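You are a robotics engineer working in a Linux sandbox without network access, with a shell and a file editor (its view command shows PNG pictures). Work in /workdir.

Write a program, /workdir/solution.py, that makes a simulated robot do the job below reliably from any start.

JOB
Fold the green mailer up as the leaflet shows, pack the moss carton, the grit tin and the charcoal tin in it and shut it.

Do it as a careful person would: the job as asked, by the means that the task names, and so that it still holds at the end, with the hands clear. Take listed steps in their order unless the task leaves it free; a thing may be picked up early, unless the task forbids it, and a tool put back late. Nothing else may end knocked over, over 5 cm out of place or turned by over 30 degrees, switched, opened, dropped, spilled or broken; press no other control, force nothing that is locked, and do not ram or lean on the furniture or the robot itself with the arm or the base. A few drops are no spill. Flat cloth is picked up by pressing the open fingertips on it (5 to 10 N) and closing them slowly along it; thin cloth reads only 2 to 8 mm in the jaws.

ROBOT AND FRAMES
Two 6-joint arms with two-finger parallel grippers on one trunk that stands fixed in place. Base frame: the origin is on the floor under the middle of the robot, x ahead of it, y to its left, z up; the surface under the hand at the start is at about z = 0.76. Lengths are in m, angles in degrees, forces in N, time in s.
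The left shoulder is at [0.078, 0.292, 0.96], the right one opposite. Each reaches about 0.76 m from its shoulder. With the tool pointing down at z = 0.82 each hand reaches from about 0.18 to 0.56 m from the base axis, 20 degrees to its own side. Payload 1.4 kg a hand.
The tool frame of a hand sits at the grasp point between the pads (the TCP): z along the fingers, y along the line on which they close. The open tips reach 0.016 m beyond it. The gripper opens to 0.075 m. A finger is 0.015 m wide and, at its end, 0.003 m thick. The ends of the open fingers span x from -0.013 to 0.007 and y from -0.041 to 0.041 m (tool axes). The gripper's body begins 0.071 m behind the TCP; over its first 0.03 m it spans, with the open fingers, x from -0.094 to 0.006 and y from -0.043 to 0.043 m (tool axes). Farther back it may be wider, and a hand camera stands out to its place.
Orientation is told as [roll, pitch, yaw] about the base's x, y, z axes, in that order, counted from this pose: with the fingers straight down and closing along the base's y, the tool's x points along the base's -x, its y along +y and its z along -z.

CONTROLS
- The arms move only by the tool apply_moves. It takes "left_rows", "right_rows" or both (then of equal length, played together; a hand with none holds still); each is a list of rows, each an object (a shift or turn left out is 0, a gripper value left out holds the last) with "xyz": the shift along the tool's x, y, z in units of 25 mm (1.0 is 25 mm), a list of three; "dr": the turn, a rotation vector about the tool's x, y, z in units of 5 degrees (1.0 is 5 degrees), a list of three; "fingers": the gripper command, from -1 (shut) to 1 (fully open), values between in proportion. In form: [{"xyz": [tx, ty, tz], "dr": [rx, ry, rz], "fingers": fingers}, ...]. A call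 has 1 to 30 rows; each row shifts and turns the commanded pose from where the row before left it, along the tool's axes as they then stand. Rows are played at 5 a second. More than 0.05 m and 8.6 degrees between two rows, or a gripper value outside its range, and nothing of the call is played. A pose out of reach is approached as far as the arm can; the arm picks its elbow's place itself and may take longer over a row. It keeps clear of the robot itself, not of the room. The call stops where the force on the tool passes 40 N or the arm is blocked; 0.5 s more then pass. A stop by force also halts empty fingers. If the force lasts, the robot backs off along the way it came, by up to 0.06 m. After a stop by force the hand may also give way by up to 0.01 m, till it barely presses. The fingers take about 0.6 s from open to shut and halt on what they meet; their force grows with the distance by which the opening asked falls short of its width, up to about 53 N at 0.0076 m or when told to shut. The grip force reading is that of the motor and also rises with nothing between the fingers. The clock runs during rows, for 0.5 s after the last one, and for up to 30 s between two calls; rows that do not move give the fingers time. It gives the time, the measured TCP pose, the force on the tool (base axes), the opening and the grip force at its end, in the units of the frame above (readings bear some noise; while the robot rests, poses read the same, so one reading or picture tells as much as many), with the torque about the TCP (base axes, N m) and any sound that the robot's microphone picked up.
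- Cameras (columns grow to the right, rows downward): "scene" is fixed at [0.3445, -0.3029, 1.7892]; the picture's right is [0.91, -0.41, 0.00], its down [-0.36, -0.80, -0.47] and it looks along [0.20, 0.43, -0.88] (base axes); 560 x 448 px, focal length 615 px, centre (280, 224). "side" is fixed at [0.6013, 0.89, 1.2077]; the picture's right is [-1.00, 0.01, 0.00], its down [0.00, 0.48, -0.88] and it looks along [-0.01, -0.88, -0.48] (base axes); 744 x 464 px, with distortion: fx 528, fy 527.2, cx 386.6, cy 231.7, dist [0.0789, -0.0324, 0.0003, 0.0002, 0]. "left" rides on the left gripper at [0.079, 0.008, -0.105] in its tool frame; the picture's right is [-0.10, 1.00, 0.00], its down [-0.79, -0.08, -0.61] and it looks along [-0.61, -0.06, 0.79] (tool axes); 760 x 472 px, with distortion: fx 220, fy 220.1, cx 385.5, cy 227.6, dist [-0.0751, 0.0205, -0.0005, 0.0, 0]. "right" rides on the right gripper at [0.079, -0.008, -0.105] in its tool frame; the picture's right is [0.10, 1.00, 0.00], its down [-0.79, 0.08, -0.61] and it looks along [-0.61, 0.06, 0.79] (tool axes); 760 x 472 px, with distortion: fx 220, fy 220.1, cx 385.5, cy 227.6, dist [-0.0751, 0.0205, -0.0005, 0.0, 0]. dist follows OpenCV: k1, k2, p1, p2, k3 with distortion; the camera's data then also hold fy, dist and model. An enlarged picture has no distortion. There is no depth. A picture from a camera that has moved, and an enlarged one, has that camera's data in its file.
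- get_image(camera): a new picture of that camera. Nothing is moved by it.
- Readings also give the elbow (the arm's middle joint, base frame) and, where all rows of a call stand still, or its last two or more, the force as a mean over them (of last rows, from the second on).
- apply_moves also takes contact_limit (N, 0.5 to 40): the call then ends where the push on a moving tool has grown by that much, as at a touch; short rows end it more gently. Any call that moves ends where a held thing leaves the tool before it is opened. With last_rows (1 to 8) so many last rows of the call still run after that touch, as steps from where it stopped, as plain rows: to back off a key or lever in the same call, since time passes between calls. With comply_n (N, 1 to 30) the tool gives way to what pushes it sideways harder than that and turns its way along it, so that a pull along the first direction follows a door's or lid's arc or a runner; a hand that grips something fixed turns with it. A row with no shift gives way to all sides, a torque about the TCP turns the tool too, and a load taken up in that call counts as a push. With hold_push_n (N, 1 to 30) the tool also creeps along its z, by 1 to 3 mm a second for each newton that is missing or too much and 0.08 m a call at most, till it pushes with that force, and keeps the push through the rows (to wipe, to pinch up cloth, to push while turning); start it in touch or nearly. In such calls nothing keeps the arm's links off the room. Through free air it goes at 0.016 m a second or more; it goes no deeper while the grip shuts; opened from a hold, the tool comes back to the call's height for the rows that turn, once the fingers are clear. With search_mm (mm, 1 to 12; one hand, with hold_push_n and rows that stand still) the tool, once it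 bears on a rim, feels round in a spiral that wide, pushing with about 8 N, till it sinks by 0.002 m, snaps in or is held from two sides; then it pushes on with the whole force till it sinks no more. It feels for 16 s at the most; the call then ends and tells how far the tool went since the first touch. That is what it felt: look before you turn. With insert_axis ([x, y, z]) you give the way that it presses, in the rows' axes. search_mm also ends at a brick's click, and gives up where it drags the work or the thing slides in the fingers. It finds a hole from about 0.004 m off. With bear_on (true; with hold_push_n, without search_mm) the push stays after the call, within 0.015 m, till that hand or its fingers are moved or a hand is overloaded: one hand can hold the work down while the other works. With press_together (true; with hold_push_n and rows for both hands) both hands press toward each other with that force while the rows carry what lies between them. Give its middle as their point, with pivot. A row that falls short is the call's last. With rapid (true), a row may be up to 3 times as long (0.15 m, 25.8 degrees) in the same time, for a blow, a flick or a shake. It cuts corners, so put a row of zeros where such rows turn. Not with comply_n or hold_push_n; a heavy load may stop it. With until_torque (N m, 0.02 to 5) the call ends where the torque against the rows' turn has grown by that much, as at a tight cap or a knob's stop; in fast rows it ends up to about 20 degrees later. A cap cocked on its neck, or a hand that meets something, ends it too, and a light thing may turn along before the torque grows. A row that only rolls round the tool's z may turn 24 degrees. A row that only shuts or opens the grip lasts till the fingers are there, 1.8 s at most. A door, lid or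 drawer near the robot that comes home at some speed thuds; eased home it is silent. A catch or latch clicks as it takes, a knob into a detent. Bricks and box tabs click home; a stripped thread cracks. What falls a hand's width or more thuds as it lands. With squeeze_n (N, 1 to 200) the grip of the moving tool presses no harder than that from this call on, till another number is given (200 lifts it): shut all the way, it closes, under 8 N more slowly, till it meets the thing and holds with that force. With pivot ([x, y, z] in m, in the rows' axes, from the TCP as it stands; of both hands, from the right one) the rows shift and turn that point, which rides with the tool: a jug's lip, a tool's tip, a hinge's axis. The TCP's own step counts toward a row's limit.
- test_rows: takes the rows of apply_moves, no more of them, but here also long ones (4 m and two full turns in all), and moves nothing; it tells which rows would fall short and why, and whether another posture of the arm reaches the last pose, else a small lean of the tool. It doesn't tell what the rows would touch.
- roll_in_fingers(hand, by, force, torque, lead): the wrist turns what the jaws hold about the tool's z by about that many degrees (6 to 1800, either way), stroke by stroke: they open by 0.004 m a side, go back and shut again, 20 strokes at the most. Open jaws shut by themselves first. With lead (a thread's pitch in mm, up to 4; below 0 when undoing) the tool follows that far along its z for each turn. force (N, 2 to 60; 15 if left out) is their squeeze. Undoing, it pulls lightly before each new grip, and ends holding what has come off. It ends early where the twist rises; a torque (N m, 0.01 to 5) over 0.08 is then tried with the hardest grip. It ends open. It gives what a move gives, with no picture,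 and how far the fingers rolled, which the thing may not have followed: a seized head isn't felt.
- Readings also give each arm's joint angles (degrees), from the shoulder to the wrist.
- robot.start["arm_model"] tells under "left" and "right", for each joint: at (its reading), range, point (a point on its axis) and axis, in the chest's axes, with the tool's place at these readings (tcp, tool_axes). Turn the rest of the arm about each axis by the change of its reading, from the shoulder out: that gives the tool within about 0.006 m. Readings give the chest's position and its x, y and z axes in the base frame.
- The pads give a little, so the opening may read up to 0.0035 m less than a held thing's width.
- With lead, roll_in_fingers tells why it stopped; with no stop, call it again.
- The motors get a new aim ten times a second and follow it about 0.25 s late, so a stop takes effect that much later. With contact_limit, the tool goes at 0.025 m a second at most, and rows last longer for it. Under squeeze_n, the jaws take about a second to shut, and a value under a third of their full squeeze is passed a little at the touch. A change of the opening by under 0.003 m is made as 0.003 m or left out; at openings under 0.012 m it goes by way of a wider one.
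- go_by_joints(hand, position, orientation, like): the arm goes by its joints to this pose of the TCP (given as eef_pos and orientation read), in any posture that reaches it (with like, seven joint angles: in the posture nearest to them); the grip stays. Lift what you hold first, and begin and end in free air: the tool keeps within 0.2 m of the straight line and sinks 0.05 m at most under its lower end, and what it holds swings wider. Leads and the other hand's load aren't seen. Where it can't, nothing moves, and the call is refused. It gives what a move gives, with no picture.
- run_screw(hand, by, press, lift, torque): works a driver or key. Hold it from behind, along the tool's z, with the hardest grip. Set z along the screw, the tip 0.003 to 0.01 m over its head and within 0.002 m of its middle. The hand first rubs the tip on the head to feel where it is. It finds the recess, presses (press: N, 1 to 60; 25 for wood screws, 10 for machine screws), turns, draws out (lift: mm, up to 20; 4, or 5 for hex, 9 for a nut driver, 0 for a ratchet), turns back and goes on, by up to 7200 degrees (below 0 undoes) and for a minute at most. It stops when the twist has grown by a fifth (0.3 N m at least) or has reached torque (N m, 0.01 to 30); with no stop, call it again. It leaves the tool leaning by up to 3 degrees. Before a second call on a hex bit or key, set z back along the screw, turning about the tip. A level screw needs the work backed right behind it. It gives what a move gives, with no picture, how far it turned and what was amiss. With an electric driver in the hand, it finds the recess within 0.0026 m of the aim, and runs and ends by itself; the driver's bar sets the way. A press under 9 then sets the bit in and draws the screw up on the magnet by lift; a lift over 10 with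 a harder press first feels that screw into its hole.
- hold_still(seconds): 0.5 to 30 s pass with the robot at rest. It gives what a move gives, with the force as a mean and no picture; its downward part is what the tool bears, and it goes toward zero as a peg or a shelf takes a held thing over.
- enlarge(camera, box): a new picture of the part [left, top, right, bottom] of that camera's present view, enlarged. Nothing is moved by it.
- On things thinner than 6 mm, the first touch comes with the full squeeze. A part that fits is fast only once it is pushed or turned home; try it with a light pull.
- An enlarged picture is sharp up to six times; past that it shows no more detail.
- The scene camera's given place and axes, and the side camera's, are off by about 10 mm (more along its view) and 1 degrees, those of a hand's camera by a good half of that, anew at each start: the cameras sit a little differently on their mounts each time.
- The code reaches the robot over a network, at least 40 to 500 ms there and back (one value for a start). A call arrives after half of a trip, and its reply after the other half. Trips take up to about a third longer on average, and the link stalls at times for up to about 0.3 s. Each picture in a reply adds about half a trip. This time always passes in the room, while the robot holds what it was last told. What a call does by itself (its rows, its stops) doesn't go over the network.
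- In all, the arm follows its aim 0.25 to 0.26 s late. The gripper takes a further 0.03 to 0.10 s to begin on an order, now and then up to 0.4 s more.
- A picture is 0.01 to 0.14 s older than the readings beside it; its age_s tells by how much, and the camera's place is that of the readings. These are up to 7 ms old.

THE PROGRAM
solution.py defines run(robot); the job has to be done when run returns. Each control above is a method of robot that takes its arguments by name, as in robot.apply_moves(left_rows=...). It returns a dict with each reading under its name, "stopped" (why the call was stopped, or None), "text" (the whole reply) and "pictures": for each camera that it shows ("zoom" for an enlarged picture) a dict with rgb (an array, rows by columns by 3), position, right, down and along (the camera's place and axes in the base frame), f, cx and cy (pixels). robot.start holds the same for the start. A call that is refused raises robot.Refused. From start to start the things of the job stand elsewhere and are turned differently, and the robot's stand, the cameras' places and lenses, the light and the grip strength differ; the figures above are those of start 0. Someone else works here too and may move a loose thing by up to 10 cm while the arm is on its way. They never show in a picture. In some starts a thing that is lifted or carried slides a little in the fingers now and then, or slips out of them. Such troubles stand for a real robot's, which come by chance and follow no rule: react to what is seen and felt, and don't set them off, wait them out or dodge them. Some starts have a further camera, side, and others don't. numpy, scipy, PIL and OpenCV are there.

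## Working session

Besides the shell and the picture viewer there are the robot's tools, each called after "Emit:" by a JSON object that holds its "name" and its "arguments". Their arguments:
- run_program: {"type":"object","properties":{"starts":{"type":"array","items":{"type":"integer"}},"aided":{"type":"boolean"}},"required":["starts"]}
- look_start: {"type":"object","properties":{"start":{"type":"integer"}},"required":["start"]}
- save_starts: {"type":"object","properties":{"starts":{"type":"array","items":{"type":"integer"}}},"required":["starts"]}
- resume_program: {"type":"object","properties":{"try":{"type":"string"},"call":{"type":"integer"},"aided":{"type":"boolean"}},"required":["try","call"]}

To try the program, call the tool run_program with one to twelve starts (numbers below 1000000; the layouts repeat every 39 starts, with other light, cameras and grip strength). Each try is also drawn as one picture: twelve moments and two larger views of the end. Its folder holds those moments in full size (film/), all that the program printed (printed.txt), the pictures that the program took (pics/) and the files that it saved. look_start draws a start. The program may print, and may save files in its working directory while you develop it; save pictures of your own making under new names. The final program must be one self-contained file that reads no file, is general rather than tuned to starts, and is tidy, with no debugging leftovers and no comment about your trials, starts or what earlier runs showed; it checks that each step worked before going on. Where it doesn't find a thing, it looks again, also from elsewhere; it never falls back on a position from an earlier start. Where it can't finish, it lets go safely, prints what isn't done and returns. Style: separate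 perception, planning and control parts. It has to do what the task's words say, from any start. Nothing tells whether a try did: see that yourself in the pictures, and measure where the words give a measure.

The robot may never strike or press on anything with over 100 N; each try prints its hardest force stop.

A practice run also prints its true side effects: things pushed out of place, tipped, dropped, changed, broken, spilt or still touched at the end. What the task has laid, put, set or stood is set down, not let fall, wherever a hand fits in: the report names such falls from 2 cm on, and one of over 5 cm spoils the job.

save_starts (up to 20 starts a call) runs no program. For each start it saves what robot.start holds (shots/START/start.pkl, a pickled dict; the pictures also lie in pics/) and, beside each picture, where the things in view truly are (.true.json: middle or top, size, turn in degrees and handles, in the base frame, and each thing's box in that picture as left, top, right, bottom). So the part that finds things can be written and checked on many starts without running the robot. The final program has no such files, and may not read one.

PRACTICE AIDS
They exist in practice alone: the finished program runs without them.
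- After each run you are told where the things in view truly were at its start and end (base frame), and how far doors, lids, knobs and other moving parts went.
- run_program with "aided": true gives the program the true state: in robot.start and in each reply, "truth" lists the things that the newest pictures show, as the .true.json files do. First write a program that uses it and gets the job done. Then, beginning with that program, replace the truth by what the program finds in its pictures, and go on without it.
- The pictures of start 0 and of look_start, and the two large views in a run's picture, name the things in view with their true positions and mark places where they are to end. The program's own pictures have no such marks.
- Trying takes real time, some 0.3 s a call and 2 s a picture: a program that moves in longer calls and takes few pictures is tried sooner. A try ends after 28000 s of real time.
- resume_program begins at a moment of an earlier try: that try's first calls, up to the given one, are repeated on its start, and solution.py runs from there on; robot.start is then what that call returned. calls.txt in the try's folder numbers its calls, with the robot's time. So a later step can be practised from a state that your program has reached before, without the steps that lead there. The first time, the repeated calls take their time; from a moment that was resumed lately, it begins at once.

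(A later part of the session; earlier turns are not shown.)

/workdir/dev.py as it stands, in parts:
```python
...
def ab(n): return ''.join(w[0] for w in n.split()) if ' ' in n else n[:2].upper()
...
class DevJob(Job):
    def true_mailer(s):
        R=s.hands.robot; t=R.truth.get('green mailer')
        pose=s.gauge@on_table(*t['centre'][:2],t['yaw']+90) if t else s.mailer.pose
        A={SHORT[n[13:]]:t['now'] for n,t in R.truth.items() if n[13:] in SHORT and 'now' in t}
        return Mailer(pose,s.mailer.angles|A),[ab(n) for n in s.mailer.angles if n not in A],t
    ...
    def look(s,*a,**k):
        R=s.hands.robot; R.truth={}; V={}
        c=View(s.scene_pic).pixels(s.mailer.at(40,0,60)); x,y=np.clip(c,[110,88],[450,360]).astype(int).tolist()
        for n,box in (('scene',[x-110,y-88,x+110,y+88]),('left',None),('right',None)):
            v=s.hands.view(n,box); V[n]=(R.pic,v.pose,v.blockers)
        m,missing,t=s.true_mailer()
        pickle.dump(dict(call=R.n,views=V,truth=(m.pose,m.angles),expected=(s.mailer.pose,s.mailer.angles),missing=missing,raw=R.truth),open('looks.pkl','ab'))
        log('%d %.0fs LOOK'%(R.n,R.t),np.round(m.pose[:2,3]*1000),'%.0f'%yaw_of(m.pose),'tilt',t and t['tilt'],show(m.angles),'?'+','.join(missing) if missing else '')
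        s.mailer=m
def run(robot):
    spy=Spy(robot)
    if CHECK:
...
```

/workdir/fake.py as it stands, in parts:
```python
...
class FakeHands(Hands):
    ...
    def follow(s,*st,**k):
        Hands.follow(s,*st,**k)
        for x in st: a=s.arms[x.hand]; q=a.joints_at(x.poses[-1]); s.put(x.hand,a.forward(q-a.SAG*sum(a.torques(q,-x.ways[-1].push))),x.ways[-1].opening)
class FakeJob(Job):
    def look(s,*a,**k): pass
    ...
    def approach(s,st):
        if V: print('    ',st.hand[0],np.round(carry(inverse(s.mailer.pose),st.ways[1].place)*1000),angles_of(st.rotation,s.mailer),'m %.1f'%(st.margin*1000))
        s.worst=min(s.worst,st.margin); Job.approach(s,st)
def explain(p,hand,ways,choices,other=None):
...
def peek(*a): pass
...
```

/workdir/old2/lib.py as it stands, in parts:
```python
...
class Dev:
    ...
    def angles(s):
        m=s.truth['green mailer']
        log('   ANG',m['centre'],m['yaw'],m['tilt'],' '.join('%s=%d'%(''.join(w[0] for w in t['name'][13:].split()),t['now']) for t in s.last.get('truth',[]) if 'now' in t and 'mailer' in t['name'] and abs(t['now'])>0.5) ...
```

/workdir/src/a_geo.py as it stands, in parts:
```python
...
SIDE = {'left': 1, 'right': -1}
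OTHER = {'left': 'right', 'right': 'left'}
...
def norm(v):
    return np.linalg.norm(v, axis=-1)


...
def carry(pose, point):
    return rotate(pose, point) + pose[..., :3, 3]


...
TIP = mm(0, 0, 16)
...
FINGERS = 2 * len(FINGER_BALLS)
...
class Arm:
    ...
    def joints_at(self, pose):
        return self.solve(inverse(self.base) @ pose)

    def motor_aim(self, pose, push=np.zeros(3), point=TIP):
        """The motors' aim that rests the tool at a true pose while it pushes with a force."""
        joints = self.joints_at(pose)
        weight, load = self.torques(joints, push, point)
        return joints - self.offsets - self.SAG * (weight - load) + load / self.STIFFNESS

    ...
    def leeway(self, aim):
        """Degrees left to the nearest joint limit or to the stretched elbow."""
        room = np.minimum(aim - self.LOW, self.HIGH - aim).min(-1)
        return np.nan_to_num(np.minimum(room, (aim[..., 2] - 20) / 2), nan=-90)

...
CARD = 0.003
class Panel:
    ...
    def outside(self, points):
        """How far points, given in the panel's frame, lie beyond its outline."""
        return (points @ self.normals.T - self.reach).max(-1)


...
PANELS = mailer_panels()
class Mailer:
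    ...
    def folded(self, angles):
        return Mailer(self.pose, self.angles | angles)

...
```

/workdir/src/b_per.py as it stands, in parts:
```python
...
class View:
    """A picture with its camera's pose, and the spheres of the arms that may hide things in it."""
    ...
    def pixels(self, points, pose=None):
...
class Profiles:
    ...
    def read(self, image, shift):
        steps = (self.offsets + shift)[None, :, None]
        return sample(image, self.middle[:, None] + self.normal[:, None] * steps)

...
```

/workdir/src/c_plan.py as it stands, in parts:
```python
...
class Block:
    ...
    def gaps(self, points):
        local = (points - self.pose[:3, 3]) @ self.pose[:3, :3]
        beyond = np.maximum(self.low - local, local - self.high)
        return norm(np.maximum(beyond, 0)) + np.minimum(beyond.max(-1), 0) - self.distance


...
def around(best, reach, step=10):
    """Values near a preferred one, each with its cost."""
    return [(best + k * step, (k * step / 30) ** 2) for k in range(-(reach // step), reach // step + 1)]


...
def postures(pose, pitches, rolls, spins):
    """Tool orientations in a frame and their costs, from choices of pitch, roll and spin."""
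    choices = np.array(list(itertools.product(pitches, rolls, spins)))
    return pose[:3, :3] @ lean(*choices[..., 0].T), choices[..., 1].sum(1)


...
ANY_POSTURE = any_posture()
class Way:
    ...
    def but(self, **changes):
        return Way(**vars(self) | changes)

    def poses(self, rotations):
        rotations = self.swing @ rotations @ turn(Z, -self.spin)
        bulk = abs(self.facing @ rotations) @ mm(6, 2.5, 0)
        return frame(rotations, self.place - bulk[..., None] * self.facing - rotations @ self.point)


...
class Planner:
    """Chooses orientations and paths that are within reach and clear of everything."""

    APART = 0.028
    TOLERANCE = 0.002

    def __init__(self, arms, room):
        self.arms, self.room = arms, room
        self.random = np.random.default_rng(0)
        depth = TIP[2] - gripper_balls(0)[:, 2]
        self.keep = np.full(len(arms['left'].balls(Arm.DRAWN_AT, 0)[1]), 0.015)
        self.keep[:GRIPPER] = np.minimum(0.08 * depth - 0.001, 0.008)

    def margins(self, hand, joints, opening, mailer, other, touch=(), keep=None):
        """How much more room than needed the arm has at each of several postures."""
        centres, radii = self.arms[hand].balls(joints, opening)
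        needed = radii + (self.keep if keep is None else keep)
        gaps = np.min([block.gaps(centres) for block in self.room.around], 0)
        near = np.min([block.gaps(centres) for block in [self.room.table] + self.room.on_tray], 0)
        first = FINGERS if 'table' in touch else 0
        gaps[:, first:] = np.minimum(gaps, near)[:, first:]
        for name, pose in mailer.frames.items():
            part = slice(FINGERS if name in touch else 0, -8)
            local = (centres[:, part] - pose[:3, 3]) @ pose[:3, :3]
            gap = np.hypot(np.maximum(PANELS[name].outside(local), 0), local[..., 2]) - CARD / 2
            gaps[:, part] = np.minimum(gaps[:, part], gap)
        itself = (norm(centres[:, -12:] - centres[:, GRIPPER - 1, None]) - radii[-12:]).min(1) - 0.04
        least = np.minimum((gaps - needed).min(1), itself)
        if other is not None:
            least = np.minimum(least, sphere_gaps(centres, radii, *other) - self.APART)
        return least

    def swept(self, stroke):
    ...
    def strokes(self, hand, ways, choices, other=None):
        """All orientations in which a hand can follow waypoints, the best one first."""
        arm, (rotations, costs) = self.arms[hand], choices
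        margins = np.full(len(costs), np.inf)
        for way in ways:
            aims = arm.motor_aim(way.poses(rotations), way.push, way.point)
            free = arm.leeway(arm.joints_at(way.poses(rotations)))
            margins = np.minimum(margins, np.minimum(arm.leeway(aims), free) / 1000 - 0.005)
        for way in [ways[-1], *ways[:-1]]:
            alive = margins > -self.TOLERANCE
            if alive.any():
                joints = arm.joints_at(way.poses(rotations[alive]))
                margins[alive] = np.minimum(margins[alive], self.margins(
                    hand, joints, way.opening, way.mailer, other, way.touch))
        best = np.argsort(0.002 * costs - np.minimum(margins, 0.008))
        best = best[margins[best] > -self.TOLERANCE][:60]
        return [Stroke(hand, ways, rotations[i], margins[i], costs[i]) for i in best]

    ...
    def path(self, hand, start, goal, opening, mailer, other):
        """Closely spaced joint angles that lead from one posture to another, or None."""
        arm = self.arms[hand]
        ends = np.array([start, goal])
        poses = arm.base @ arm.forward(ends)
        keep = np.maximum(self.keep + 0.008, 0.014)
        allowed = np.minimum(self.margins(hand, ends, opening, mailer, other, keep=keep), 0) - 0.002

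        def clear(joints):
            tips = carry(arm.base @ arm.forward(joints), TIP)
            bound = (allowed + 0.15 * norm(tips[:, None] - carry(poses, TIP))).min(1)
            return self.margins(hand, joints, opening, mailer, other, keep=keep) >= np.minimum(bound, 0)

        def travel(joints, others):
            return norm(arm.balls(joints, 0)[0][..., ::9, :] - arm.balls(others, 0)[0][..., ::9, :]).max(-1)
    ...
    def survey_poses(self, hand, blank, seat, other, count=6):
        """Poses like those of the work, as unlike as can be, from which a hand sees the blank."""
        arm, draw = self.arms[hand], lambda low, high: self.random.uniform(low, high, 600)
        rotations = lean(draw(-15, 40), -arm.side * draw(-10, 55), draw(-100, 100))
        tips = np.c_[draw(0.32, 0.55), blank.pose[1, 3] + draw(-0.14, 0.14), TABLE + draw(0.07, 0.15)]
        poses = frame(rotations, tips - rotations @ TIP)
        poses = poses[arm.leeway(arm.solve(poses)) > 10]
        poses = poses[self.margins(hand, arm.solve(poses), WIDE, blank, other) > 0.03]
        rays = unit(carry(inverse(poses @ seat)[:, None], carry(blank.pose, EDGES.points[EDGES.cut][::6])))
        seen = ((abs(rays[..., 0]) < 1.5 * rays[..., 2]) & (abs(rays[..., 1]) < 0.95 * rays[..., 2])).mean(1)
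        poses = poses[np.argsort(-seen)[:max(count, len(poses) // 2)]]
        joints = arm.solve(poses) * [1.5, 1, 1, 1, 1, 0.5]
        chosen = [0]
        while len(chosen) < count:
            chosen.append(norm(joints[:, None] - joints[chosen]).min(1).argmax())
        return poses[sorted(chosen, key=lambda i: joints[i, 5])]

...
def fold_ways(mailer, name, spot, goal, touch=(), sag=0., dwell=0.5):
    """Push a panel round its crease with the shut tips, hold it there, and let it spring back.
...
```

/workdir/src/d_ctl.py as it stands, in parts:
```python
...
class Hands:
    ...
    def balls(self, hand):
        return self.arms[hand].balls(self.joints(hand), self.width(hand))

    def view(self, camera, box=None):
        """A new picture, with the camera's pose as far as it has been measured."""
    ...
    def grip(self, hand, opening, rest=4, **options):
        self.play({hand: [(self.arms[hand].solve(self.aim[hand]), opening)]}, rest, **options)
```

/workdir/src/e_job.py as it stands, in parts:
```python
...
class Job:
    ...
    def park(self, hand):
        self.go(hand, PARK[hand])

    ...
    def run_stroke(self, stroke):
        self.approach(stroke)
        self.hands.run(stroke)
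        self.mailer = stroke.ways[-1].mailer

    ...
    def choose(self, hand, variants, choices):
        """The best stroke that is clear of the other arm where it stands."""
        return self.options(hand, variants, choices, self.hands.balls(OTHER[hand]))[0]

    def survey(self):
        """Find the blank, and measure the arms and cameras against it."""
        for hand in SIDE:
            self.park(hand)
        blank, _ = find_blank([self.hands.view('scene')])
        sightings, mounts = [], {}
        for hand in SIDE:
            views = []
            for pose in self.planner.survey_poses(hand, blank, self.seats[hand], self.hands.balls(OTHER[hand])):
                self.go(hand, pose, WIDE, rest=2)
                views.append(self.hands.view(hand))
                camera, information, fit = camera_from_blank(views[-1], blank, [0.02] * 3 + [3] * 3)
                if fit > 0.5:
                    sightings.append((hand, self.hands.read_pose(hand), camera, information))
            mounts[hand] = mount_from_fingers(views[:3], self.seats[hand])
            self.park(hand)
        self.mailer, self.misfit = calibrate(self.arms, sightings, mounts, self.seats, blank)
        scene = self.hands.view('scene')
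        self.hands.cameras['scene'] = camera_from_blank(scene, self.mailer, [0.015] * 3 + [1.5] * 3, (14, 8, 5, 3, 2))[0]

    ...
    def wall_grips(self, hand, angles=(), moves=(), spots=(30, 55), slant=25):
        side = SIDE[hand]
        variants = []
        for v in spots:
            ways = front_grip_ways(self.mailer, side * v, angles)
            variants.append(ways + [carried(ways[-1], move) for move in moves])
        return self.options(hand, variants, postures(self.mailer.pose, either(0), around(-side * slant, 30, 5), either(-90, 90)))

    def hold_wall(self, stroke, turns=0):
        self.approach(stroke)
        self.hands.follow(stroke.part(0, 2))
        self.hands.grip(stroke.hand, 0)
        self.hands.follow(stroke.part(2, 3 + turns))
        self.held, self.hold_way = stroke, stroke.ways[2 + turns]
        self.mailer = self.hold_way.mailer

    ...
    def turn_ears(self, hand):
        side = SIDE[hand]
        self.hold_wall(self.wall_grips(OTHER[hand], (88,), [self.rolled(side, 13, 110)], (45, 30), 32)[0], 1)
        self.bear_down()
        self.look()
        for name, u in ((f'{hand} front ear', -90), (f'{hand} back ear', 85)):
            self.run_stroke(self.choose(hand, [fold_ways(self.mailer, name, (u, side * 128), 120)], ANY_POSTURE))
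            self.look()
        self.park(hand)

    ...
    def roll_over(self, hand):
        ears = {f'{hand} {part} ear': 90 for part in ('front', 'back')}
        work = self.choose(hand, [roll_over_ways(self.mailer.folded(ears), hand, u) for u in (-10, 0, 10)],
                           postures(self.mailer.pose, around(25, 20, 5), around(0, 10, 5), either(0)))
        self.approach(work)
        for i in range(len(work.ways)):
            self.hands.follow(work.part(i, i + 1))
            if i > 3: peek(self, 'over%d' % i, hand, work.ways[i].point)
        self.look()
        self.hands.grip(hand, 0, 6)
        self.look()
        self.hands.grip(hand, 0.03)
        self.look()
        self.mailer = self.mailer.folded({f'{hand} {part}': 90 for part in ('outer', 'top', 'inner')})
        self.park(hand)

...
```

```bash
cd /workdir && ./pr 032
```

```text
runs/032_start22
== raise_back 69 167s
 71 r [-60. -30. 37.] err [1.5 1.7 2.6] P [ 0.1 0.5 -1.6] op 32.5
 73 r [-56. -30. 37.] err [0.3 2.1 1.8] P [-0.1 -0.2 0.3] op 2.5
 75 r [-56. -30. 38.] err [1.5 2.8 1.9] P [ 0.4 0.5 -1.2] op 2.5
 76 l [240. 48. -26.] err [-0. 0.6 3. ] P [-0.1 0. -0.2] op 50.0
 77 r [-56. -30. 37.] err [ 1.5 -2.1 1.3] P [-0.3 -0. 0.3] op 2.5
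 78 r [-56. -30. 37.] err [ 0.1 -0.4 1.1] P [-0.4 -0.3 1.7] op 32.5
 79 r [-59. -30. 80.] err [ 1.2 -0.6 -4.1] P [-0.1 0.2 -0.4] op 32.5
82 186s LOOK [417. 80.] 10 tilt 3 FR=77 BA=2 ?lo,lt,li,rbe,ri
 84 r [ 20. -20. 3.] err [-0.5 0.6 2.6] P [ 0.7 0.3 -16.4] op 0.0
 85 l [ 76. 50. 184.] err [ 0.4 3.7 -5.4] P [-0.4 -1.2 0.4] op 50.0
86 b80 tip [ 76.3 53.7 178.5] P [-0.4 -1.2 0.4] op 50.0 g 1.4 box [ 2.8 -6.7] -1 FR=77 BA=81 LI=9
 87 l [185. 50. 133.] err [ 1.1 -0.4 2.4] P [-0.9 0.9 1.2] op 50.0
 88 r [ 20. -20. 3.] err [-0.6 0.9 0.2] P [ 1.2 0.6 -1.6] op 0.0
 89 r [ 20. -20. 23.] err [-1. -0.3 -4.3] P [-0.1 -0.1 0.6] op 0.0
92 205s LOOK [416. 79.] 10 tilt 0 FR=77 BA=48 LI=3 ?lfe,lt,li,ri,rw
 94 r [ -15. -145. 3.] err [ 2. -0.1 1. ] P [ -0.6 -0.6 -14.8] op 0.0
 95 l [-80. 50. 124.] err [3.2 0.3 4. ] P [ 0.1 -1.4 -1. ] op 50.0
 96 l [-80. 50. 124.] err [1.5 0.8 3.1] P [ 0.1 -1.5 -1.2] op 50.0
 98 l [100. 92. 180.] err [-1.2 -0.4 1.6] P [-0.2 0.5 0.8] op 50.0
101 243s LOOK [414. 79.] 11 tilt 0 FR=77 BA=78 ?BA,lfe,lo,lt,li
 103 r [ -15. -145. 3.] err [ 0. 1.5 -0.4] P [-0. -0.6 0.8] op 0.0
 104 r [ -15. -145. 23.] err [-0.4 1.5 -2.2] P [-0. -0.8 1.1] op 0.0
== left_ears 104 250s
 106 r [-65. -45. 37.] err [0.9 3.4 3.7] P [ 0. -0.2 0.1] op 32.0
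 108 r [-58. -45. 37.] err [0.8 3.4 3. ] P [-0. -0.3 0.4] op 2.5
 109 r [-58. -45. 37.] err [2.5 2.3 4.3] P [ -0.2 0.1 -13.2] op 2.5
112 263s LOOK [415. 80.] 11 tilt 0 FR=88 BA=74 ?TU,lbe,lt,li,lw
 114 l [-24. 72. 36.] err [-6.4 3.1 -1.1] P [-0.1 -0.7 1.5] op 0.0
 115 l [-24. 72. 36.] err [-5.6 2.5 -0.4] P [-0.2 -0.5 1.5] op 0.0
 117 l [-31. 121. 36.] err [-1. 0. -0.5] P [0.1 0.4 1.4] op 0.0
120 274s LOOK [415. 80.] 11 tilt 0 FR=88 BA=74 lfe=66 ?LI,TU,lw,ri,rw
 122 l [32. 72. 38.] err [ 9.9 19.2 -4.3] P [ 0.3 -8.5 -5.6] op 0.0
 123 l [32. 72. 38.] err [ 0.5 0. -1.2] P [ 0.3 -0.6 0.1] op 0.0
 125 l [ 39. 121. 36.] err [-0.5 -0.3 1.3] P [-0.2 0.6 1. ] op 0.0
128 286s LOOK [422. 72.] 7 tilt 0 FR=88 BA=66 lfe=66 lbe=54 ?LI,TU,rbe,ri,rw
 130 r [-58. -45. 37.] err [-2.8 -1.9 -5.4] P [-0.1 -0.2 1.7] op 32.5
 131 r [-62. -45. 80.] err [ 0.7 -1.5 -4. ] P [-0.1 0.3 -0. ] op 32.5
== right_ears 132 297s
 134 l [-58. 45. 37.] err [-3.9 -4.9 5.3] P [ 1. 0.3 -1.6] op 32.0
 136 l [-58. 45. 37.] err [ 2.7 -2.2 2.2] P [-0.1 0. -1.2] op 0.0
 137 l [-58. 45. 37.] err [-20.8 23.2 -19.1] P [-0.7 0.5 -2.1] op 0.0
140 309s LOOK [411. 75.] 13 tilt 0 FR=54 BA=66 lfe=54 lbe=54 ?TU,rbe,rt,ri,rw
 142 r [-49. -72. 48.] err [-4.7 3.5 1.8] P [-0.1 -0.1 -0. ] op 0.0
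 143 r [-49. -72. 48.] err [-6.3 5.7 0.7] P [-0.8 -1.8 2.7] op 0.0
 145 r [ -55. -121. 44.] err [-1.3 1.4 -1.7] P [-0.3 -1.1 2.5] op 0.0
148 320s LOOK [404. 117.] 29 tilt 0 FR=69 BA=66 lfe=52 lbe=54 rfe=2 ?LI,TU,lw,rbe,rw
FAILED Trouble('the right hand cannot get at the mailer') ['right_ears', 'turn_ears', 'choose', 'options']
151 320s LOOK [404. 117.] 29 tilt 0 FR=69 BA=66 lfe=52 lbe=54 rfe=2 ?LI,TU,lw,rbe,rw
```

```bash
cd /workdir && export OMP_NUM_THREADS=1 && python3 - <<'E'
p='src/e_job.py'; s=open(p).read()
old=s[s.index("        for name, u in ((f'{hand} front ear'"):s.index("        self.park(hand)\n\n    def left_ears")]
new='''        for name, u in ((f'{hand} front ear', -90), (f'{hand} back ear', 80)):
            ways = fold_ways(self.mailer, name, (u, side * 128), 122)
            if u > 0:
                ways[2:-3] = [way.but(mailer=way.mailer.folded({'back': 90})) for way in ways[2:-3]]
                for way in ways[2:-3]: way.touch = [name]
            self.run_stroke(self.choose(hand, [ways], ANY_POSTURE))
            self.look()
'''
s=s.replace(old,new)
s=s.replace("        side = SIDE[hand]\n        self.hold_wall(self.wall_grips(OTHER","        side = SIDE[hand]\n        self.look()\n        self.hold_wall(self.wall_grips(OTHER")
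open(p,'w').write(s)
E
python3 fake.py 22,9 -v 3 | grep -A14 -E '^left_ears'; ./mk right_over 032_start22 raise_back
```

```text
left_ears
     r [-60. -45.  37.] [0, 32, 90] m 10.6
     l [-59. 128.  35.] [8, -13, 49] m 1.2
     l [ 63. 128.  24.] [20, -23, 82] m -1.6
right_ears
     l [-58.  45.  37.] [0, -32, -90] m 10.6
     r [ -59. -128.   35.] [12, 28, -45] m 1.7
     r [  63. -128.   24.] [17, 37, -78] m 0.6
right_side
     r [ -10. -200.    9.] [10, 50, 0] m 7.3
right_over
     r [ -10. -186.   83.] [25, 5, 0] m 6.1
22 [410.  75.] 313s survey 99/0s lay_out 21/1s raise_front 9/2s set_out 19/0s raise_back 2/1s left_ears -2/1s right_ears 1/1s right_side 7/0s right_over 6/1s
survey
lay_out
--
left_ears
     r [-60. -45.  37.] [0, 32, 90] m 10.6
     l [-59. 128.  35.] [8, -13, 49] m 1.2
     l [ 63. 128.  24.] [20, -23, 82] m -1.6
right_ears
     l [-58.  45.  37.] [0, -32, -90] m 10.6
     r [ -59. -128.   35.] [12, 28, -45] m 1.7
     r [  63. -128.   24.] [17, 37, -78] m 0.6
right_side
     r [ -10. -200.    9.] [10, 40, 0] m 2.0
right_over
     r [ -10. -186.   83.] [25, 5, 0] m 6.1
9 [410. 105.] 296s survey 99/0s lay_out 21/1s raise_front 10/1s set_out 19/0s raise_back 5/2s left_ears -2/1s right_ears 1/1s right_side 2/0s right_over 6/1s
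runs/032_start22/ck_raise_back_104.pkl
```

```bash
cd /workdir && export OMP_NUM_THREADS=1 && python3 - <<'E'
s=open('fake.py').read()
s=s.replace("        s.worst=min(s.worst,st.margin); Job.approach(s,st)","        if V and st.margin<.003: print('        ',explain(s.planner,st.hand,st.ways,(st.rotation[None],0),s.hands.balls(OTHER[st.hand])))\n        s.worst=min(s.worst,st.margin); Job.approach(s,st)")
open('fake.py','w').write(s)
E
python3 fake.py 22 -v 3 | grep -A14 -E '^left_ears'
```

```text
left_ears
     r [-60. -45.  37.] [0, 32, 90] m 10.6
     l [-59. 128.  35.] [8, -13, 49] m 1.2
         best [8, -13, 49]: 8:left front ear/f=1 6:left front ear/f=2 9:left front ear/f=2 7:left front ear/f=2 8:arm=5 0:left front ear/f=10
     l [ 63. 128.  24.] [20, -23, 82] m -1.6
         best [20, -23, 82]: 0:left back ear/f=-2 8:left wing=1 9:left back ear/f=2 3:left wing=5 2:left wing=5 4:left wing=5
right_ears
     l [-58.  45.  37.] [0, -32, -90] m 10.6
     r [ -59. -128.   35.] [12, 28, -45] m 1.7
         best [12, 28, -45]: 8:right front ear/f=2 6:right front ear/f=2 9:right front ear/f=2 7:right front ear/f=2 0:right front ear/f=10 11:right front ear/f=15
     r [  63. -128.   24.] [17, 37, -78] m 0.6
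         best [17, 37, -78]: 8:right wing=1 9:right back ear/f=2 0:right back ear/f=3 7:right wing=4 6:right wing=7 7:right front ear/f=10
right_side
     r [ -10. -200.    9.] [10, 50, 0] m 7.3
right_over
```

Emit:
{"name": "resume_program", "arguments": {"try": "032_start22", "call": 104, "aided": true}}

```text
start 22: the program ran to its end; ended at 322 s after 52 calls; force stops 0; side effects: refill front is still touched; picture: runs/033_start22/film.png
truly, at the start (base frame, m): green mailer middle [0.377, 0.072, 0.721], turned -94.0 degrees; moss carton middle [0.384, -0.323, 0.736], turned 15.0 degrees; green mailer inside top [0.381, 0.072, 0.723], turned -94.0 degrees; grit tin middle [0.359, -0.245, 0.735], turned 23.0 degrees; charcoal tin middle [0.409, -0.401, 0.736], turned 22.0 degrees; green mailer right front ear middle [0.281, -0.036, 0.721], turned to -0.0 degrees (shut 90.0, open 0.0); green mailer front wall middle [0.288, 0.079, 0.721], turned to 0.0 degrees (shut 90.0, open 0.0); goods tray middle [0.384, -0.323, 0.725], turned 18.0 degrees; green mailer right outer wall middle [0.368, -0.054, 0.721], turned to -0.0 degrees (shut 90.0, open 0.0); green mailer right wall top middle [0.365, -0.089, 0.721], turned to 0.0 degrees (shut 90.0, open 0.0); green mailer right inner wall middle [0.362, -0.124, 0.721], turned to 0.0 degrees (shut 90.0, open 0.0); green mailer right back ear middle [0.456, -0.049, 0.721], turned to 0.0 degrees (shut 90.0, open 0.0); green mailer left front ear middle [0.298, 0.193, 0.721], turned to -0.0 degrees (shut 90.0, open 0.0); green mailer back wall middle [0.466, 0.065, 0.721], turned to -0.0 degrees (shut 90.0, open 0.0); green mailer left outer wall middle [0.386, 0.198, 0.721], turned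 to -0.0 degrees (shut 90.0, open 0.0); green mailer left wall top middle [0.389, 0.234, 0.721], turned to 0.0 degrees (shut 90.0, open 0.0)
truly, at the end (base frame, m): green mailer middle [0.405, 0.071, 0.722], turned -80.0 degrees; moss carton middle [0.384, -0.323, 0.736], turned 15.0 degrees; green mailer inside top [0.409, 0.072, 0.723], turned -80.0 degrees; grit tin middle [0.359, -0.245, 0.735], turned 23.0 degrees; charcoal tin middle [0.409, -0.401, 0.736], turned 22.0 degrees; green mailer right front ear middle [0.388, -0.033, 0.754], turned to 67.0 degrees (shut 90.0, open 0.0); green mailer left front ear middle [0.354, 0.163, 0.754], turned to 67.2 degrees (shut 90.0, open 0.0); green mailer front wall middle [0.348, 0.061, 0.754], turned to 87.7 degrees (shut 90.0, open 0.0); green mailer right outer wall middle [0.426, -0.053, 0.722], turned to 0.2 degrees (shut 90.0, open 0.0); green mailer right wall top middle [0.432, -0.089, 0.722], turned to 1.0 degrees (shut 90.0, open 0.0); green mailer right inner wall middle [0.438, -0.123, 0.723], turned to 1.0 degrees (shut 90.0, open 0.0); green mailer right back ear middle [0.491, -0.031, 0.751], turned to -0.9 degrees (shut 90.0, open 0.0); green mailer left outer wall middle [0.384, 0.195, 0.722], turned to 0.1 degrees (shut 90.0, open 0.0); green mailer left back ear middle [0.433, 0.178, 0.758], turned to 63.2 degrees (shut 90.0, open 0.0); green mailer left wall top middle [0.378, 0.231, 0.722], turned to -0.0 degrees (shut 90.0, open 0.0); green mailer back wall middle [0.472, 0.082, 0.752], turned to 70.5 degrees (shut 90.0, open 0.0)
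truly, parts that move: green mailer right front ear turns from 90 (shut) to 0 (open) degrees: -0 at the start, -0 to 121 on the way, 67 at the end; green mailer front wall turns from 90 (shut) to 0 (open) degrees: 0 at the start, 0 to 92.5 on the way, 87.7 at the end; green mailer right outer wall turns from 90 (shut) to 0 (open) degrees: -0 at the start, -0.1 to 2.7 on the way, 0.2 at the end; green mailer right wall top turns from 90 (shut) to 0 (open) degrees: 0 at the start, 0 to 5.5 on the way, 1 at the end; green mailer right inner wall turns from 90 (shut) to 0 (open) degrees: 0 at the start, 0 to 1.2 on the way, 1 at the end; green mailer right back ear turns from 90 (shut) to 0 (open) degrees: 0 at the start, -0.9 to 1.4 on the way, -0.9 at the end; green mailer left front ear turns from 90 (shut) to 0 (open) degrees: -0 at the start, -0 to 121.9 on the way, 67.2 at the end; green mailer back wall turns from 90 (shut) to 0 (open) degrees: -0 at the start, -0.2 to 81.1 on the way, 70.5 at the end
```

```bash
cd /workdir && ./pr 033
```

```text
runs/033_start22
== left_ears 104 250s
107 250s LOOK [414. 79.] 11 tilt 0 FR=77 BA=78 ?lfe,lbe,lo,lt,li,lw
 109 r [-65. -45. 37.] err [0.3 2.4 3.1] P [ 0.5 0.4 -1.3] op 32.0
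 111 r [-58. -45. 37.] err [0.9 4.3 4.6] P [ 0.2 -0.1 -0.2] op 2.5
 112 r [-58. -45. 37.] err [2.8 3.6 5.2] P [ -0.4 -0.3 -12.4] op 2.5
115 263s LOOK [415. 81.] 11 tilt 0 FR=87 BA=75 ?TU,lbe,lt,li,lw
 117 l [-25. 71. 37.] err [-6.2 3.7 -1.1] P [-0.4 -0.3 2.3] op 0.0
 118 l [-25. 71. 37.] err [-3.7 1.5 -0. ] P [-0.7 0.3 2.9] op 0.0
 120 l [-31. 121. 36.] err [-1.2 -0.3 -0.9] P [0.1 0.5 1.9] op 0.0
123 275s LOOK [415. 81.] 11 tilt 0 FR=87 BA=75 lfe=67 ?LI,TU,lw,ri,rw
 125 l [31. 71. 33.] err [-0.8 -0.2 2.3] P [ 0.7 -1.3 -0.7] op 0.0
 127 l [ 37. 121. 31.] err [-0.7 -0.4 1.7] P [-0.3 0.2 0.1] op 0.0
130 285s LOOK [415. 81.] 11 tilt 0 FR=87 BA=71 lfe=67 lbe=63 ?LI,TU,rbe,ri,rw
 132 r [-58. -45. 37.] err [-3.2 -0.7 -4.8] P [ 0. -0.3 1.8] op 32.5
 133 r [-62. -45. 80.] err [-0.9 -0.7 -3.2] P [-0.3 -0.4 1.9] op 32.5
== right_ears 134 297s
137 297s LOOK [414. 80.] 10 tilt 0 FR=77 BA=71 lfe=67 lbe=63 ?BA,rfe,rbe,ro,rt,rw
 139 l [-64. 45. 37.] err [ 0.1 -0.4 2.2] P [-0.2 0.2 1.1] op 32.0
 141 l [-58. 45. 37.] err [-1.2 -0.3 2.4] P [-0.5 1.4 3.6] op 2.5
 142 l [-58. 45. 37.] err [-0.5 -0.2 1.7] P [ -0.5 0.7 -10.3] op 2.5
145 308s LOOK [412. 78.] 10 tilt 0 FR=88 BA=70 lfe=67 lbe=63 ?TU,rbe,rt,ri,rw
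 147 r [-25. -71. 36.] err [-5.1 -2.7 1.2] P [0.1 1.1 0.2] op 0.0
 148 r [-25. -71. 36.] err [-3.2 -0.9 0.9] P [-0.2 0.8 0.6] op 0.0
 150 r [ -31. -121. 36.] err [-0.8 1.5 -2. ] P [ 0.2 -0.4 1.4] op 0.0
153 320s LOOK [412. 78.] 10 tilt 0 FR=88 BA=70 lfe=67 lbe=63 rfe=67 ?LI,TU,li,lw,rw
FAILED Trouble('the right hand cannot get at the mailer') ['right_ears', 'turn_ears', 'choose', 'options']
156 320s LOOK [412. 78.] 10 tilt 0 FR=88 BA=70 lfe=67 lbe=63 rfe=67 ?LI,TU,li,lw,rw
```

```bash
cd /workdir && export OMP_NUM_THREADS=1 && python3 - <<'E'
p='src/c_plan.py'; s=open(p).read()
s=s.replace('''        """How much more room than needed the arm has at each of several postures."""''','''        """How much more room than needed the arm has at several postures: from the rest, from the card."""''')
s=s.replace('''        for name, pose in mailer.frames.items():
            part = slice(FINGERS if name in touch else 0, -8)
            local = (centres[:, part] - pose[:3, 3]) @ pose[:3, :3]
            gap = np.hypot(np.maximum(PANELS[name].outside(local), 0), local[..., 2]) - CARD / 2
            gaps[:, part] = np.minimum(gaps[:, part], gap)
''','''        card = np.full(len(joints), np.inf)
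        for name, pose in mailer.frames.items():
            part = slice(FINGERS if name in touch else 0, -8)
            local = (centres[:, part] - pose[:3, 3]) @ pose[:3, :3]
            gap = np.hypot(np.maximum(PANELS[name].outside(local), 0), local[..., 2]) - CARD / 2
            card = np.minimum(card, (gap - needed[part]).min(1))
''')
s=s.replace("""- self.APART)
        return least
""","""- self.APART)
        return np.array([least, card])
""")
s=s.replace("""        margins = np.full(len(costs), np.inf)
        for way in ways:
            aims = arm.motor_aim(way.poses(rotations), way.push, way.point)
            free = arm.leeway(arm.joints_at(way.poses(rotations)))
            margins = np.minimum(margins, np.minimum(arm.leeway(aims), free) / 1000 - 0.005)
        for way in [ways[-1], *ways[:-1]]:
            alive = margins > -self.TOLERANCE
            if alive.any():
                joints = arm.joints_at(way.poses(rotations[alive]))
                margins[alive] = np.minimum(margins[alive], self.margins(
                    hand, joints, way.opening, way.mailer, other, way.touch))
        best = np.argsort(0.002 * costs - np.minimum(margins, 0.008))
        best = best[margins[best] > -self.TOLERANCE][:60]
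        return""","""        margins = np.full((2, len(costs)), np.inf)
        for way in ways:
            aims = arm.motor_aim(way.poses(rotations), way.push, way.point)
            free = arm.leeway(arm.joints_at(way.poses(rotations)))
            margins[0] = np.minimum(margins[0], np.minimum(arm.leeway(aims), free) / 1000 - 0.005)
        for way in [ways[-1], *ways[:-1]]:
            alive = (margins > -self.TOLERANCE).all(0)
            if alive.any():
                joints = arm.joints_at(way.poses(rotations[alive]))
                margins[:, alive] = np.minimum(margins[:, alive], self.margins(
                    hand, joints, way.opening, way.mailer, other, way.touch))
        alive, margins = (margins > -self.TOLERANCE).all(0), margins.min(0)
        best = np.argsort(0.002 * costs - np.minimum(margins, 0.008))
        best = best[alive[best]][:60]
        return""")
s=s.replace("TOLERANCE = 0.002","TOLERANCE = np.array([[0.003], [0.009]])")
s=s.replace("allowed = np.minimum(self.margins(hand, ends, opening, mailer, other, keep=keep), 0) - 0.002","allowed = np.minimum(self.margins(hand, ends, opening, mailer, other, keep=keep), 0)[:, None] - 0.002")
s=s.replace("""            bound = (allowed + 0.15 * norm(tips[:, None] - carry(poses, TIP))).min(1)
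            return self.margins(hand, joints, opening, mailer, other, keep=keep) >= np.minimum(bound, 0)""","""            bound = (allowed + 0.15 * norm(tips[:, None] - carry(poses, TIP))).min(2)
            return (self.margins(hand, joints, opening, mailer, other, keep=keep) >= np.minimum(bound, 0)).all(0)""")
s=s.replace("WIDE, blank, other) > 0.03]","WIDE, blank, other).min(0) > 0.03]")
open(p,'w').write(s)
p='src/e_job.py'; s=open(p).read()
s=s.replace("self.run_stroke(self.choose(hand, [ways], ANY_POSTURE))","self.run_stroke(self.choose(hand, [ways], postures(self.mailer.pose, around(15, 18, 6), around(-side * 32, 18, 6), around(side * 65, 48, 12))))")
s=s.replace("self.wall_grips(OTHER[hand], (88,)","self.wall_grips(OTHER[hand], (92,)")
s=s.replace("""        for i in range(len(work.ways)):
            self.hands.follow(work.part(i, i + 1))
            if i > 3: peek(self, 'over%d' % i, hand, work.ways[i].point)
        self.look()
        self.hands.grip(hand, 0, 6)
        self.look()
        self.hands.grip(hand, 0.03)
        self.look()""","""        self.hands.follow(work.part(0, 4))
        for i in range(4, len(work.ways)):
            self.hands.follow(work.part(i, i + 1))
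            peek(self, 'over%d' % i, hand, work.ways[i].point)
        self.look()
        self.hands.grip(hand, 0, 6)
        peek(self, 'pinch', hand)
        self.look()
        self.hands.grip(hand, 0.03)
        self.look()""")
open(p,'w').write(s)
E
python3 fake.py 22 -v 3 | grep -A18 -E '^left_ears'; ./mk right_over 032_start22 raise_back -q
```

```text
left_ears
     r [-60. -45.  37.] [0, 32, 90] m 10.6
     l [-57. 128.  35.] [15, -32, 65] m 1.7
         best [15, -32, 65]: 8:left front ear/f=2 7:left front ear/f=2 9:left front ear/f=2 6:left front ear/f=2 0:beam=6 0:reach=11
     l [ 63. 128.  24.] [21, -38, 77] m 1.8
         best [21, -38, 77]: 9:left back ear/f=2 0:left back ear/f=3 8:left wing=3 7:left wing=9 7:left front ear/f=9 8:left front ear/f=10
right_ears
     l [-55.  45.  37.] [0, -32, -90] m 10.6
     r [ -57. -128.   35.] [15, 32, -65] m 1.7
         best [15, 32, -65]: 8:right front ear/f=2 7:right front ear/f=2 9:right front ear/f=2 6:right front ear/f=2 8:front/f=13 1:tray=15
     r [  63. -128.   24.] [21, 38, -77] m 1.8
         best [21, 38, -77]: 9:right back ear/f=2 0:right back ear/f=3 8:right wing=3 7:right wing=9 7:right front ear/f=9 8:right front ear/f=10
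right_side
     r [ -10. -200.    9.] [10, 50, 0] m 7.3
right_over
     r [ -10. -186.   83.] [25, 10, 0] m 6.2
22 [410.  75.] 309s survey 99/0s lay_out 21/1s raise_front 4/3s set_out 19/0s raise_back 2/2s left_ears 2/2s right_ears 2/2s right_side 7/1s right_over 6/1s
runs/032_start22/ck_raise_back_104.pkl
```

```bash
cd /workdir && python3 - <<'E'
p='dev.py'; s=open(p).read()
s=s.replace("""        m,missing,t=s.true_mailer()
        pickle""","""        m,missing,t=s.true_mailer()
        for n in [n for n in m.angles if abs(m.angles[n])>8 or abs(s.mailer.angles[n])>8]:
            if ab(n) in missing:
                x,y=np.clip(View(s.scene_pic).pixels(carry(m.frames[n],PANELS[n].outline.mean(0))),[30,24],[530,424]).astype(int).tolist()
                s.hands.view('scene',[x-30,y-24,x+30,y+24]); m,missing,t=s.true_mailer()
        pickle""")
open(p,'w').write(s)
E
./mk right_over 032_start22 raise_back
```

```text
runs/032_start22/ck_raise_back_104.pkl
```

Emit:
{"name": "resume_program", "arguments": {"try": "032_start22", "call": 104, "aided": true}}

```text
start 22: the program ran to its end; ended at 387 s after 100 calls; force stops 0; side effects: refill front is still touched; picture: runs/034_start22/film.png
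truly, at the start (base frame, m): green mailer middle [0.377, 0.072, 0.721], turned -94.0 degrees; moss carton middle [0.384, -0.323, 0.736], turned 15.0 degrees; green mailer inside top [0.381, 0.072, 0.723], turned -94.0 degrees; grit tin middle [0.359, -0.245, 0.735], turned 23.0 degrees; charcoal tin middle [0.409, -0.401, 0.736], turned 22.0 degrees; green mailer right front ear middle [0.281, -0.036, 0.721], turned to -0.0 degrees (shut 90.0, open 0.0); green mailer front wall middle [0.288, 0.079, 0.721], turned to 0.0 degrees (shut 90.0, open 0.0); goods tray middle [0.384, -0.323, 0.725], turned 18.0 degrees; green mailer right outer wall middle [0.368, -0.054, 0.721], turned to -0.0 degrees (shut 90.0, open 0.0); green mailer right wall top middle [0.365, -0.089, 0.721], turned to 0.0 degrees (shut 90.0, open 0.0); green mailer right inner wall middle [0.362, -0.124, 0.721], turned to 0.0 degrees (shut 90.0, open 0.0); green mailer right back ear middle [0.456, -0.049, 0.721], turned to 0.0 degrees (shut 90.0, open 0.0); green mailer left front ear middle [0.298, 0.193, 0.721], turned to -0.0 degrees (shut 90.0, open 0.0); green mailer back wall middle [0.466, 0.065, 0.721], turned to -0.0 degrees (shut 90.0, open 0.0); green mailer left outer wall middle [0.386, 0.198, 0.721], turned to -0.0 degrees (shut 90.0, open 0.0); green mailer left wall top middle [0.389, 0.234, 0.721], turned to 0.0 degrees (shut 90.0, open 0.0)
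truly, at the end (base frame, m): green mailer middle [0.411, 0.074, 0.722], turned -79.0 degrees; moss carton middle [0.384, -0.323, 0.736], turned 15.0 degrees; green mailer inside top [0.414, 0.075, 0.723], turned -79.0 degrees; grit tin middle [0.359, -0.245, 0.735], turned 23.0 degrees; charcoal tin middle [0.409, -0.401, 0.736], turned 22.0 degrees; green mailer front wall middle [0.355, 0.064, 0.754], turned to 90.9 degrees (shut 90.0, open 0.0); green mailer left front ear middle [0.359, 0.167, 0.752], turned to 64.9 degrees (shut 90.0, open 0.0); green mailer left outer wall middle [0.387, 0.198, 0.722], turned to 0.6 degrees (shut 90.0, open 0.0); green mailer left back ear middle [0.437, 0.182, 0.759], turned to 63.2 degrees (shut 90.0, open 0.0); green mailer left wall top middle [0.38, 0.233, 0.722], turned to 0.3 degrees (shut 90.0, open 0.0); green mailer back wall middle [0.477, 0.087, 0.752], turned to 69.3 degrees (shut 90.0, open 0.0); green mailer right front ear middle [0.394, -0.037, 0.752], turned to 50.4 degrees (shut 90.0, open 0.0); green mailer left inner wall middle [0.374, 0.268, 0.723], turned to 0.1 degrees (shut 90.0, open 0.0); green mailer lid middle [0.507, 0.093, 0.834], turned to 0.2 degrees (shut 90.0, open 0.0); green mailer left lid wing middle [0.488, 0.197, 0.834], turned to 0.1 degrees (shut 90.0, open 0.0); green mailer right back ear middle [0.474, -0.016, 0.759], turned to 66.3 degrees (shut 90.0, open 0.0)
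truly, parts that move: green mailer right front ear turns from 90 (shut) to 0 (open) degrees: -0 at the start, -0 to 119.9 on the way, 50.4 at the end; green mailer front wall turns from 90 (shut) to 0 (open) degrees: 0 at the start, 0 to 91.7 on the way, 90.9 at the end; green mailer right outer wall turns from 90 (shut) to 0 (open) degrees: -0 at the start, -0 to 6.4 on the way, 0 at the end; green mailer right wall top turns from 90 (shut) to 0 (open) degrees: 0 at the start, 0 to 34.4 on the way, 34.4 at the end; green mailer right inner wall turns from 90 (shut) to 0 (open) degrees: 0 at the start, -1.5 to 9.6 on the way, 0.3 at the end; green mailer right back ear turns from 90 (shut) to 0 (open) degrees: 0 at the start, -0.9 to 120 on the way, 66.3 at the end; green mailer left front ear turns from 90 (shut) to 0 (open) degrees: -0 at the start, -0 to 121.1 on the way, 64.9 at the end; green mailer back wall turns from 90 (shut) to 0 (open) degrees: -0 at the start, -0 to 77.5 on the way, 69.3 at the end
```

```bash
cd /workdir && ./pr 034 | sed -n '/== right_ears/,$p'
```

```text
== right_ears 133 298s
137 298s LOOK [414. 79.] 11 tilt 0 FR=77 BA=71 lfe=65 lbe=63 ?BA,rfe,rbe,ro,rt,rw
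 139 l [-64. 45. 37.] err [-0.1 -0.7 2.7] P [ 0.4 -0.9 -1.6] op 32.0
 141 l [-55. 45. 37.] err [-0.7 -0.9 2.7] P [-0.1 0.7 1.4] op 2.5
 142 l [-55. 45. 37.] err [ 1.5 -0.9 3.3] P [ -0.3 0. -12. ] op 2.5
145 310s LOOK [413. 78.] 11 tilt 0 FR=92 BA=70 lfe=65 lbe=63 ?TU,rbe,rt,ri,rw
 147 r [-23. -71. 34.] err [ 0.2 -0.8 2.3] P [-0.2 1.4 -0.2] op 0.0
 149 r [ -29. -121. 34.] err [ 0.1 1.6 -1.6] P [-0.2 -1.1 1.5] op 0.0
152 321s LOOK [413. 78.] 11 tilt 0 FR=92 BA=70 lfe=65 lbe=63 rfe=64 ?LI,TU,li,lw,rw
 154 r [ 34. -71. 35.] err [0.3 0.1 3.3] P [1. 1.1 0.1] op 0.0
 155 r [ 34. -71. 35.] err [-0.5 0.1 2.3] P [1. 1. 0.2] op 0.0
 157 r [ 39. -121. 33.] err [1.3 1.9 4.2] P [-0.5 -1. 0.9] op 0.0
161 332s LOOK [413. 78.] 11 tilt 0 FR=92 BA=70 lfe=65 lbe=63 rfe=64 rbe=66 ?BA,LI,TU,li,lw
== right_side 162 337s
 164 l [-55. 45. 37.] err [ 2.5 -0.2 1.4] P [-0.1 -0.4 0.9] op 2.5
 165 r [ -10. -194. -61.] err [-1.2 -1. -2.5] P [ 0.1 0.5 -0.1] op 0.0
 166 l [-55. 45. 37.] err [ 2.9 -0.5 5.9] P [ 0. -1.1 -3.5] op 2.5
 167 l [-55. 45. 37.] err [4.1 0.6 3.1] P [ -0.6 -0.7 -14.2] op 2.5
 168 r [-10. -91. 108.] err [ 0.1 2. -1.2] P [0. 0.2 0.2] op 0.0
 170 r [ -10. -191. 43.] err [0.4 1.4 3.5] P [-0.1 -0.9 1.1] op 0.0
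173 356s LOOK [418. 81.] 11 tilt 0 FR=91 BA=69 lfe=65 lbe=63 rfe=64 rbe=66 rt=34 ?LI,TU,li,lw,rw
== right_over 173 356s
 175 r [ -10. -126. 109.] err [-0.6 11.2 0.8] P [-0.1 -0.1 0.7] op 55.5
 176 r [-10. -68. 110.] err [-3. 9.1 1.5] P [ 0.3 0.2 -0.8] op 55.5
177 over4 tip [-13. -58.9 112. ] P [ 0.3 0.2 -0.8] op 55.5 g 0.1 box [0. 0.] 0 FR=91 BA=69 lfe=65 lbe=63 rfe=64 rbe=66 rt=34
 178 r [-10. -75. 114.] err [-0.6 10.1 -1.1] P [ 0.4 0. -1. ] op 55.5
179 over5 tip [-10.6 -64.4 112.7] P [ 0.4 0. -1. ] op 55.5 g 0.0 box [0. 0.] 0 FR=91 BA=69 lfe=65 lbe=63 rfe=64 rbe=66 rt=34
 180 r [-10. -58. 102.] err [-4.1 4.8 -1.5] P [ 0.7 0.7 -2. ] op 55.5
181 over6 tip [-14.1 -52.8 100.7] P [ 0.7 0.7 -2. ] op 55.5 g 0.1 box [0. 0.] 0 FR=91 BA=69 lfe=65 lbe=63 rfe=64 rbe=66 rt=34
 182 r [-10. -47. 85.] err [-5.6 -0.8 -4.2] P [ 0.5 0.5 -1.8] op 55.5
183 over7 tip [-15.6 -47.8 80.6] P [ 0.5 0.5 -1.8] op 55.5 g 0.0 box [0. 0.] 0 FR=91 BA=69 lfe=65 lbe=63 rfe=64 rbe=66 rt=34
 184 r [-10. -44. 65.] err [-4.7 -6. -3.9] P [ 1.1 0.9 -4. ] op 52.5
185 over8 tip [-14.7 -50.4 60.9] P [ 1.1 0.9 -4. ] op 52.5 g 0.2 box [0. 0.] 0 FR=91 BA=69 lfe=65 lbe=63 rfe=64 rbe=66 rt=34
 186 r [-10. -48. 49.] err [-3.4 -6.4 -2.5] P [ 1.2 0.7 -4.3] op 48.5
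187 over9 tip [-13.4 -54.9 46.7] P [ 1.2 0.7 -4.3] op 48.5 g 0.1 box [0. 0.] 0 FR=91 BA=69 lfe=65 lbe=63 rfe=54 rbe=66 rt=34
 188 r [-10. -57. 36.] err [-1.7 -6.7 0.3] P [ 1. 0.3 -3.7] op 40.5
189 over10 tip [-11.7 -64. 36.5] P [ 1. 0.3 -3.7] op 40.5 g 0.1 box [0. 0.] 0 FR=91 BA=69 lfe=65 lbe=63 rfe=46 rbe=66 rt=34
 190 r [-10. -70. 27.] err [ 0.4 -7.3 1.7] P [ 1.7 0.7 -5.9] op 27.5
191 over11 tip [ -9.6 -77.3 28.6] P [ 1.7 0.7 -5.9] op 27.5 g 0.0 box [0. 0.] 0 FR=91 BA=69 lfe=65 lbe=63 rfe=42 rbe=66 rt=34
194 376s LOOK [418. 81.] 11 tilt 0 FR=91 BA=69 lfe=65 lbe=63 rfe=42 rbe=66 rt=34 ?LI,TU,li,lw,rw
196 pinch tip [-10.1 -91.5 26.8] P [ 1.5 0.2 -5.1] op 0.0 g 42.2 box [0. 0.] 0 FR=91 BA=69 lfe=65 lbe=63 rfe=50 rbe=66 rt=34
199 379s LOOK [418. 81.] 11 tilt 0 FR=91 BA=69 lfe=65 lbe=63 rfe=50 rbe=66 rt=34 ?LI,TU,li,lw,rw
203 382s LOOK [418. 81.] 11 tilt 0 FR=91 BA=69 lfe=65 lbe=63 rfe=37 rbe=66 rt=34 ?LI,TU,li,lw,rw
```

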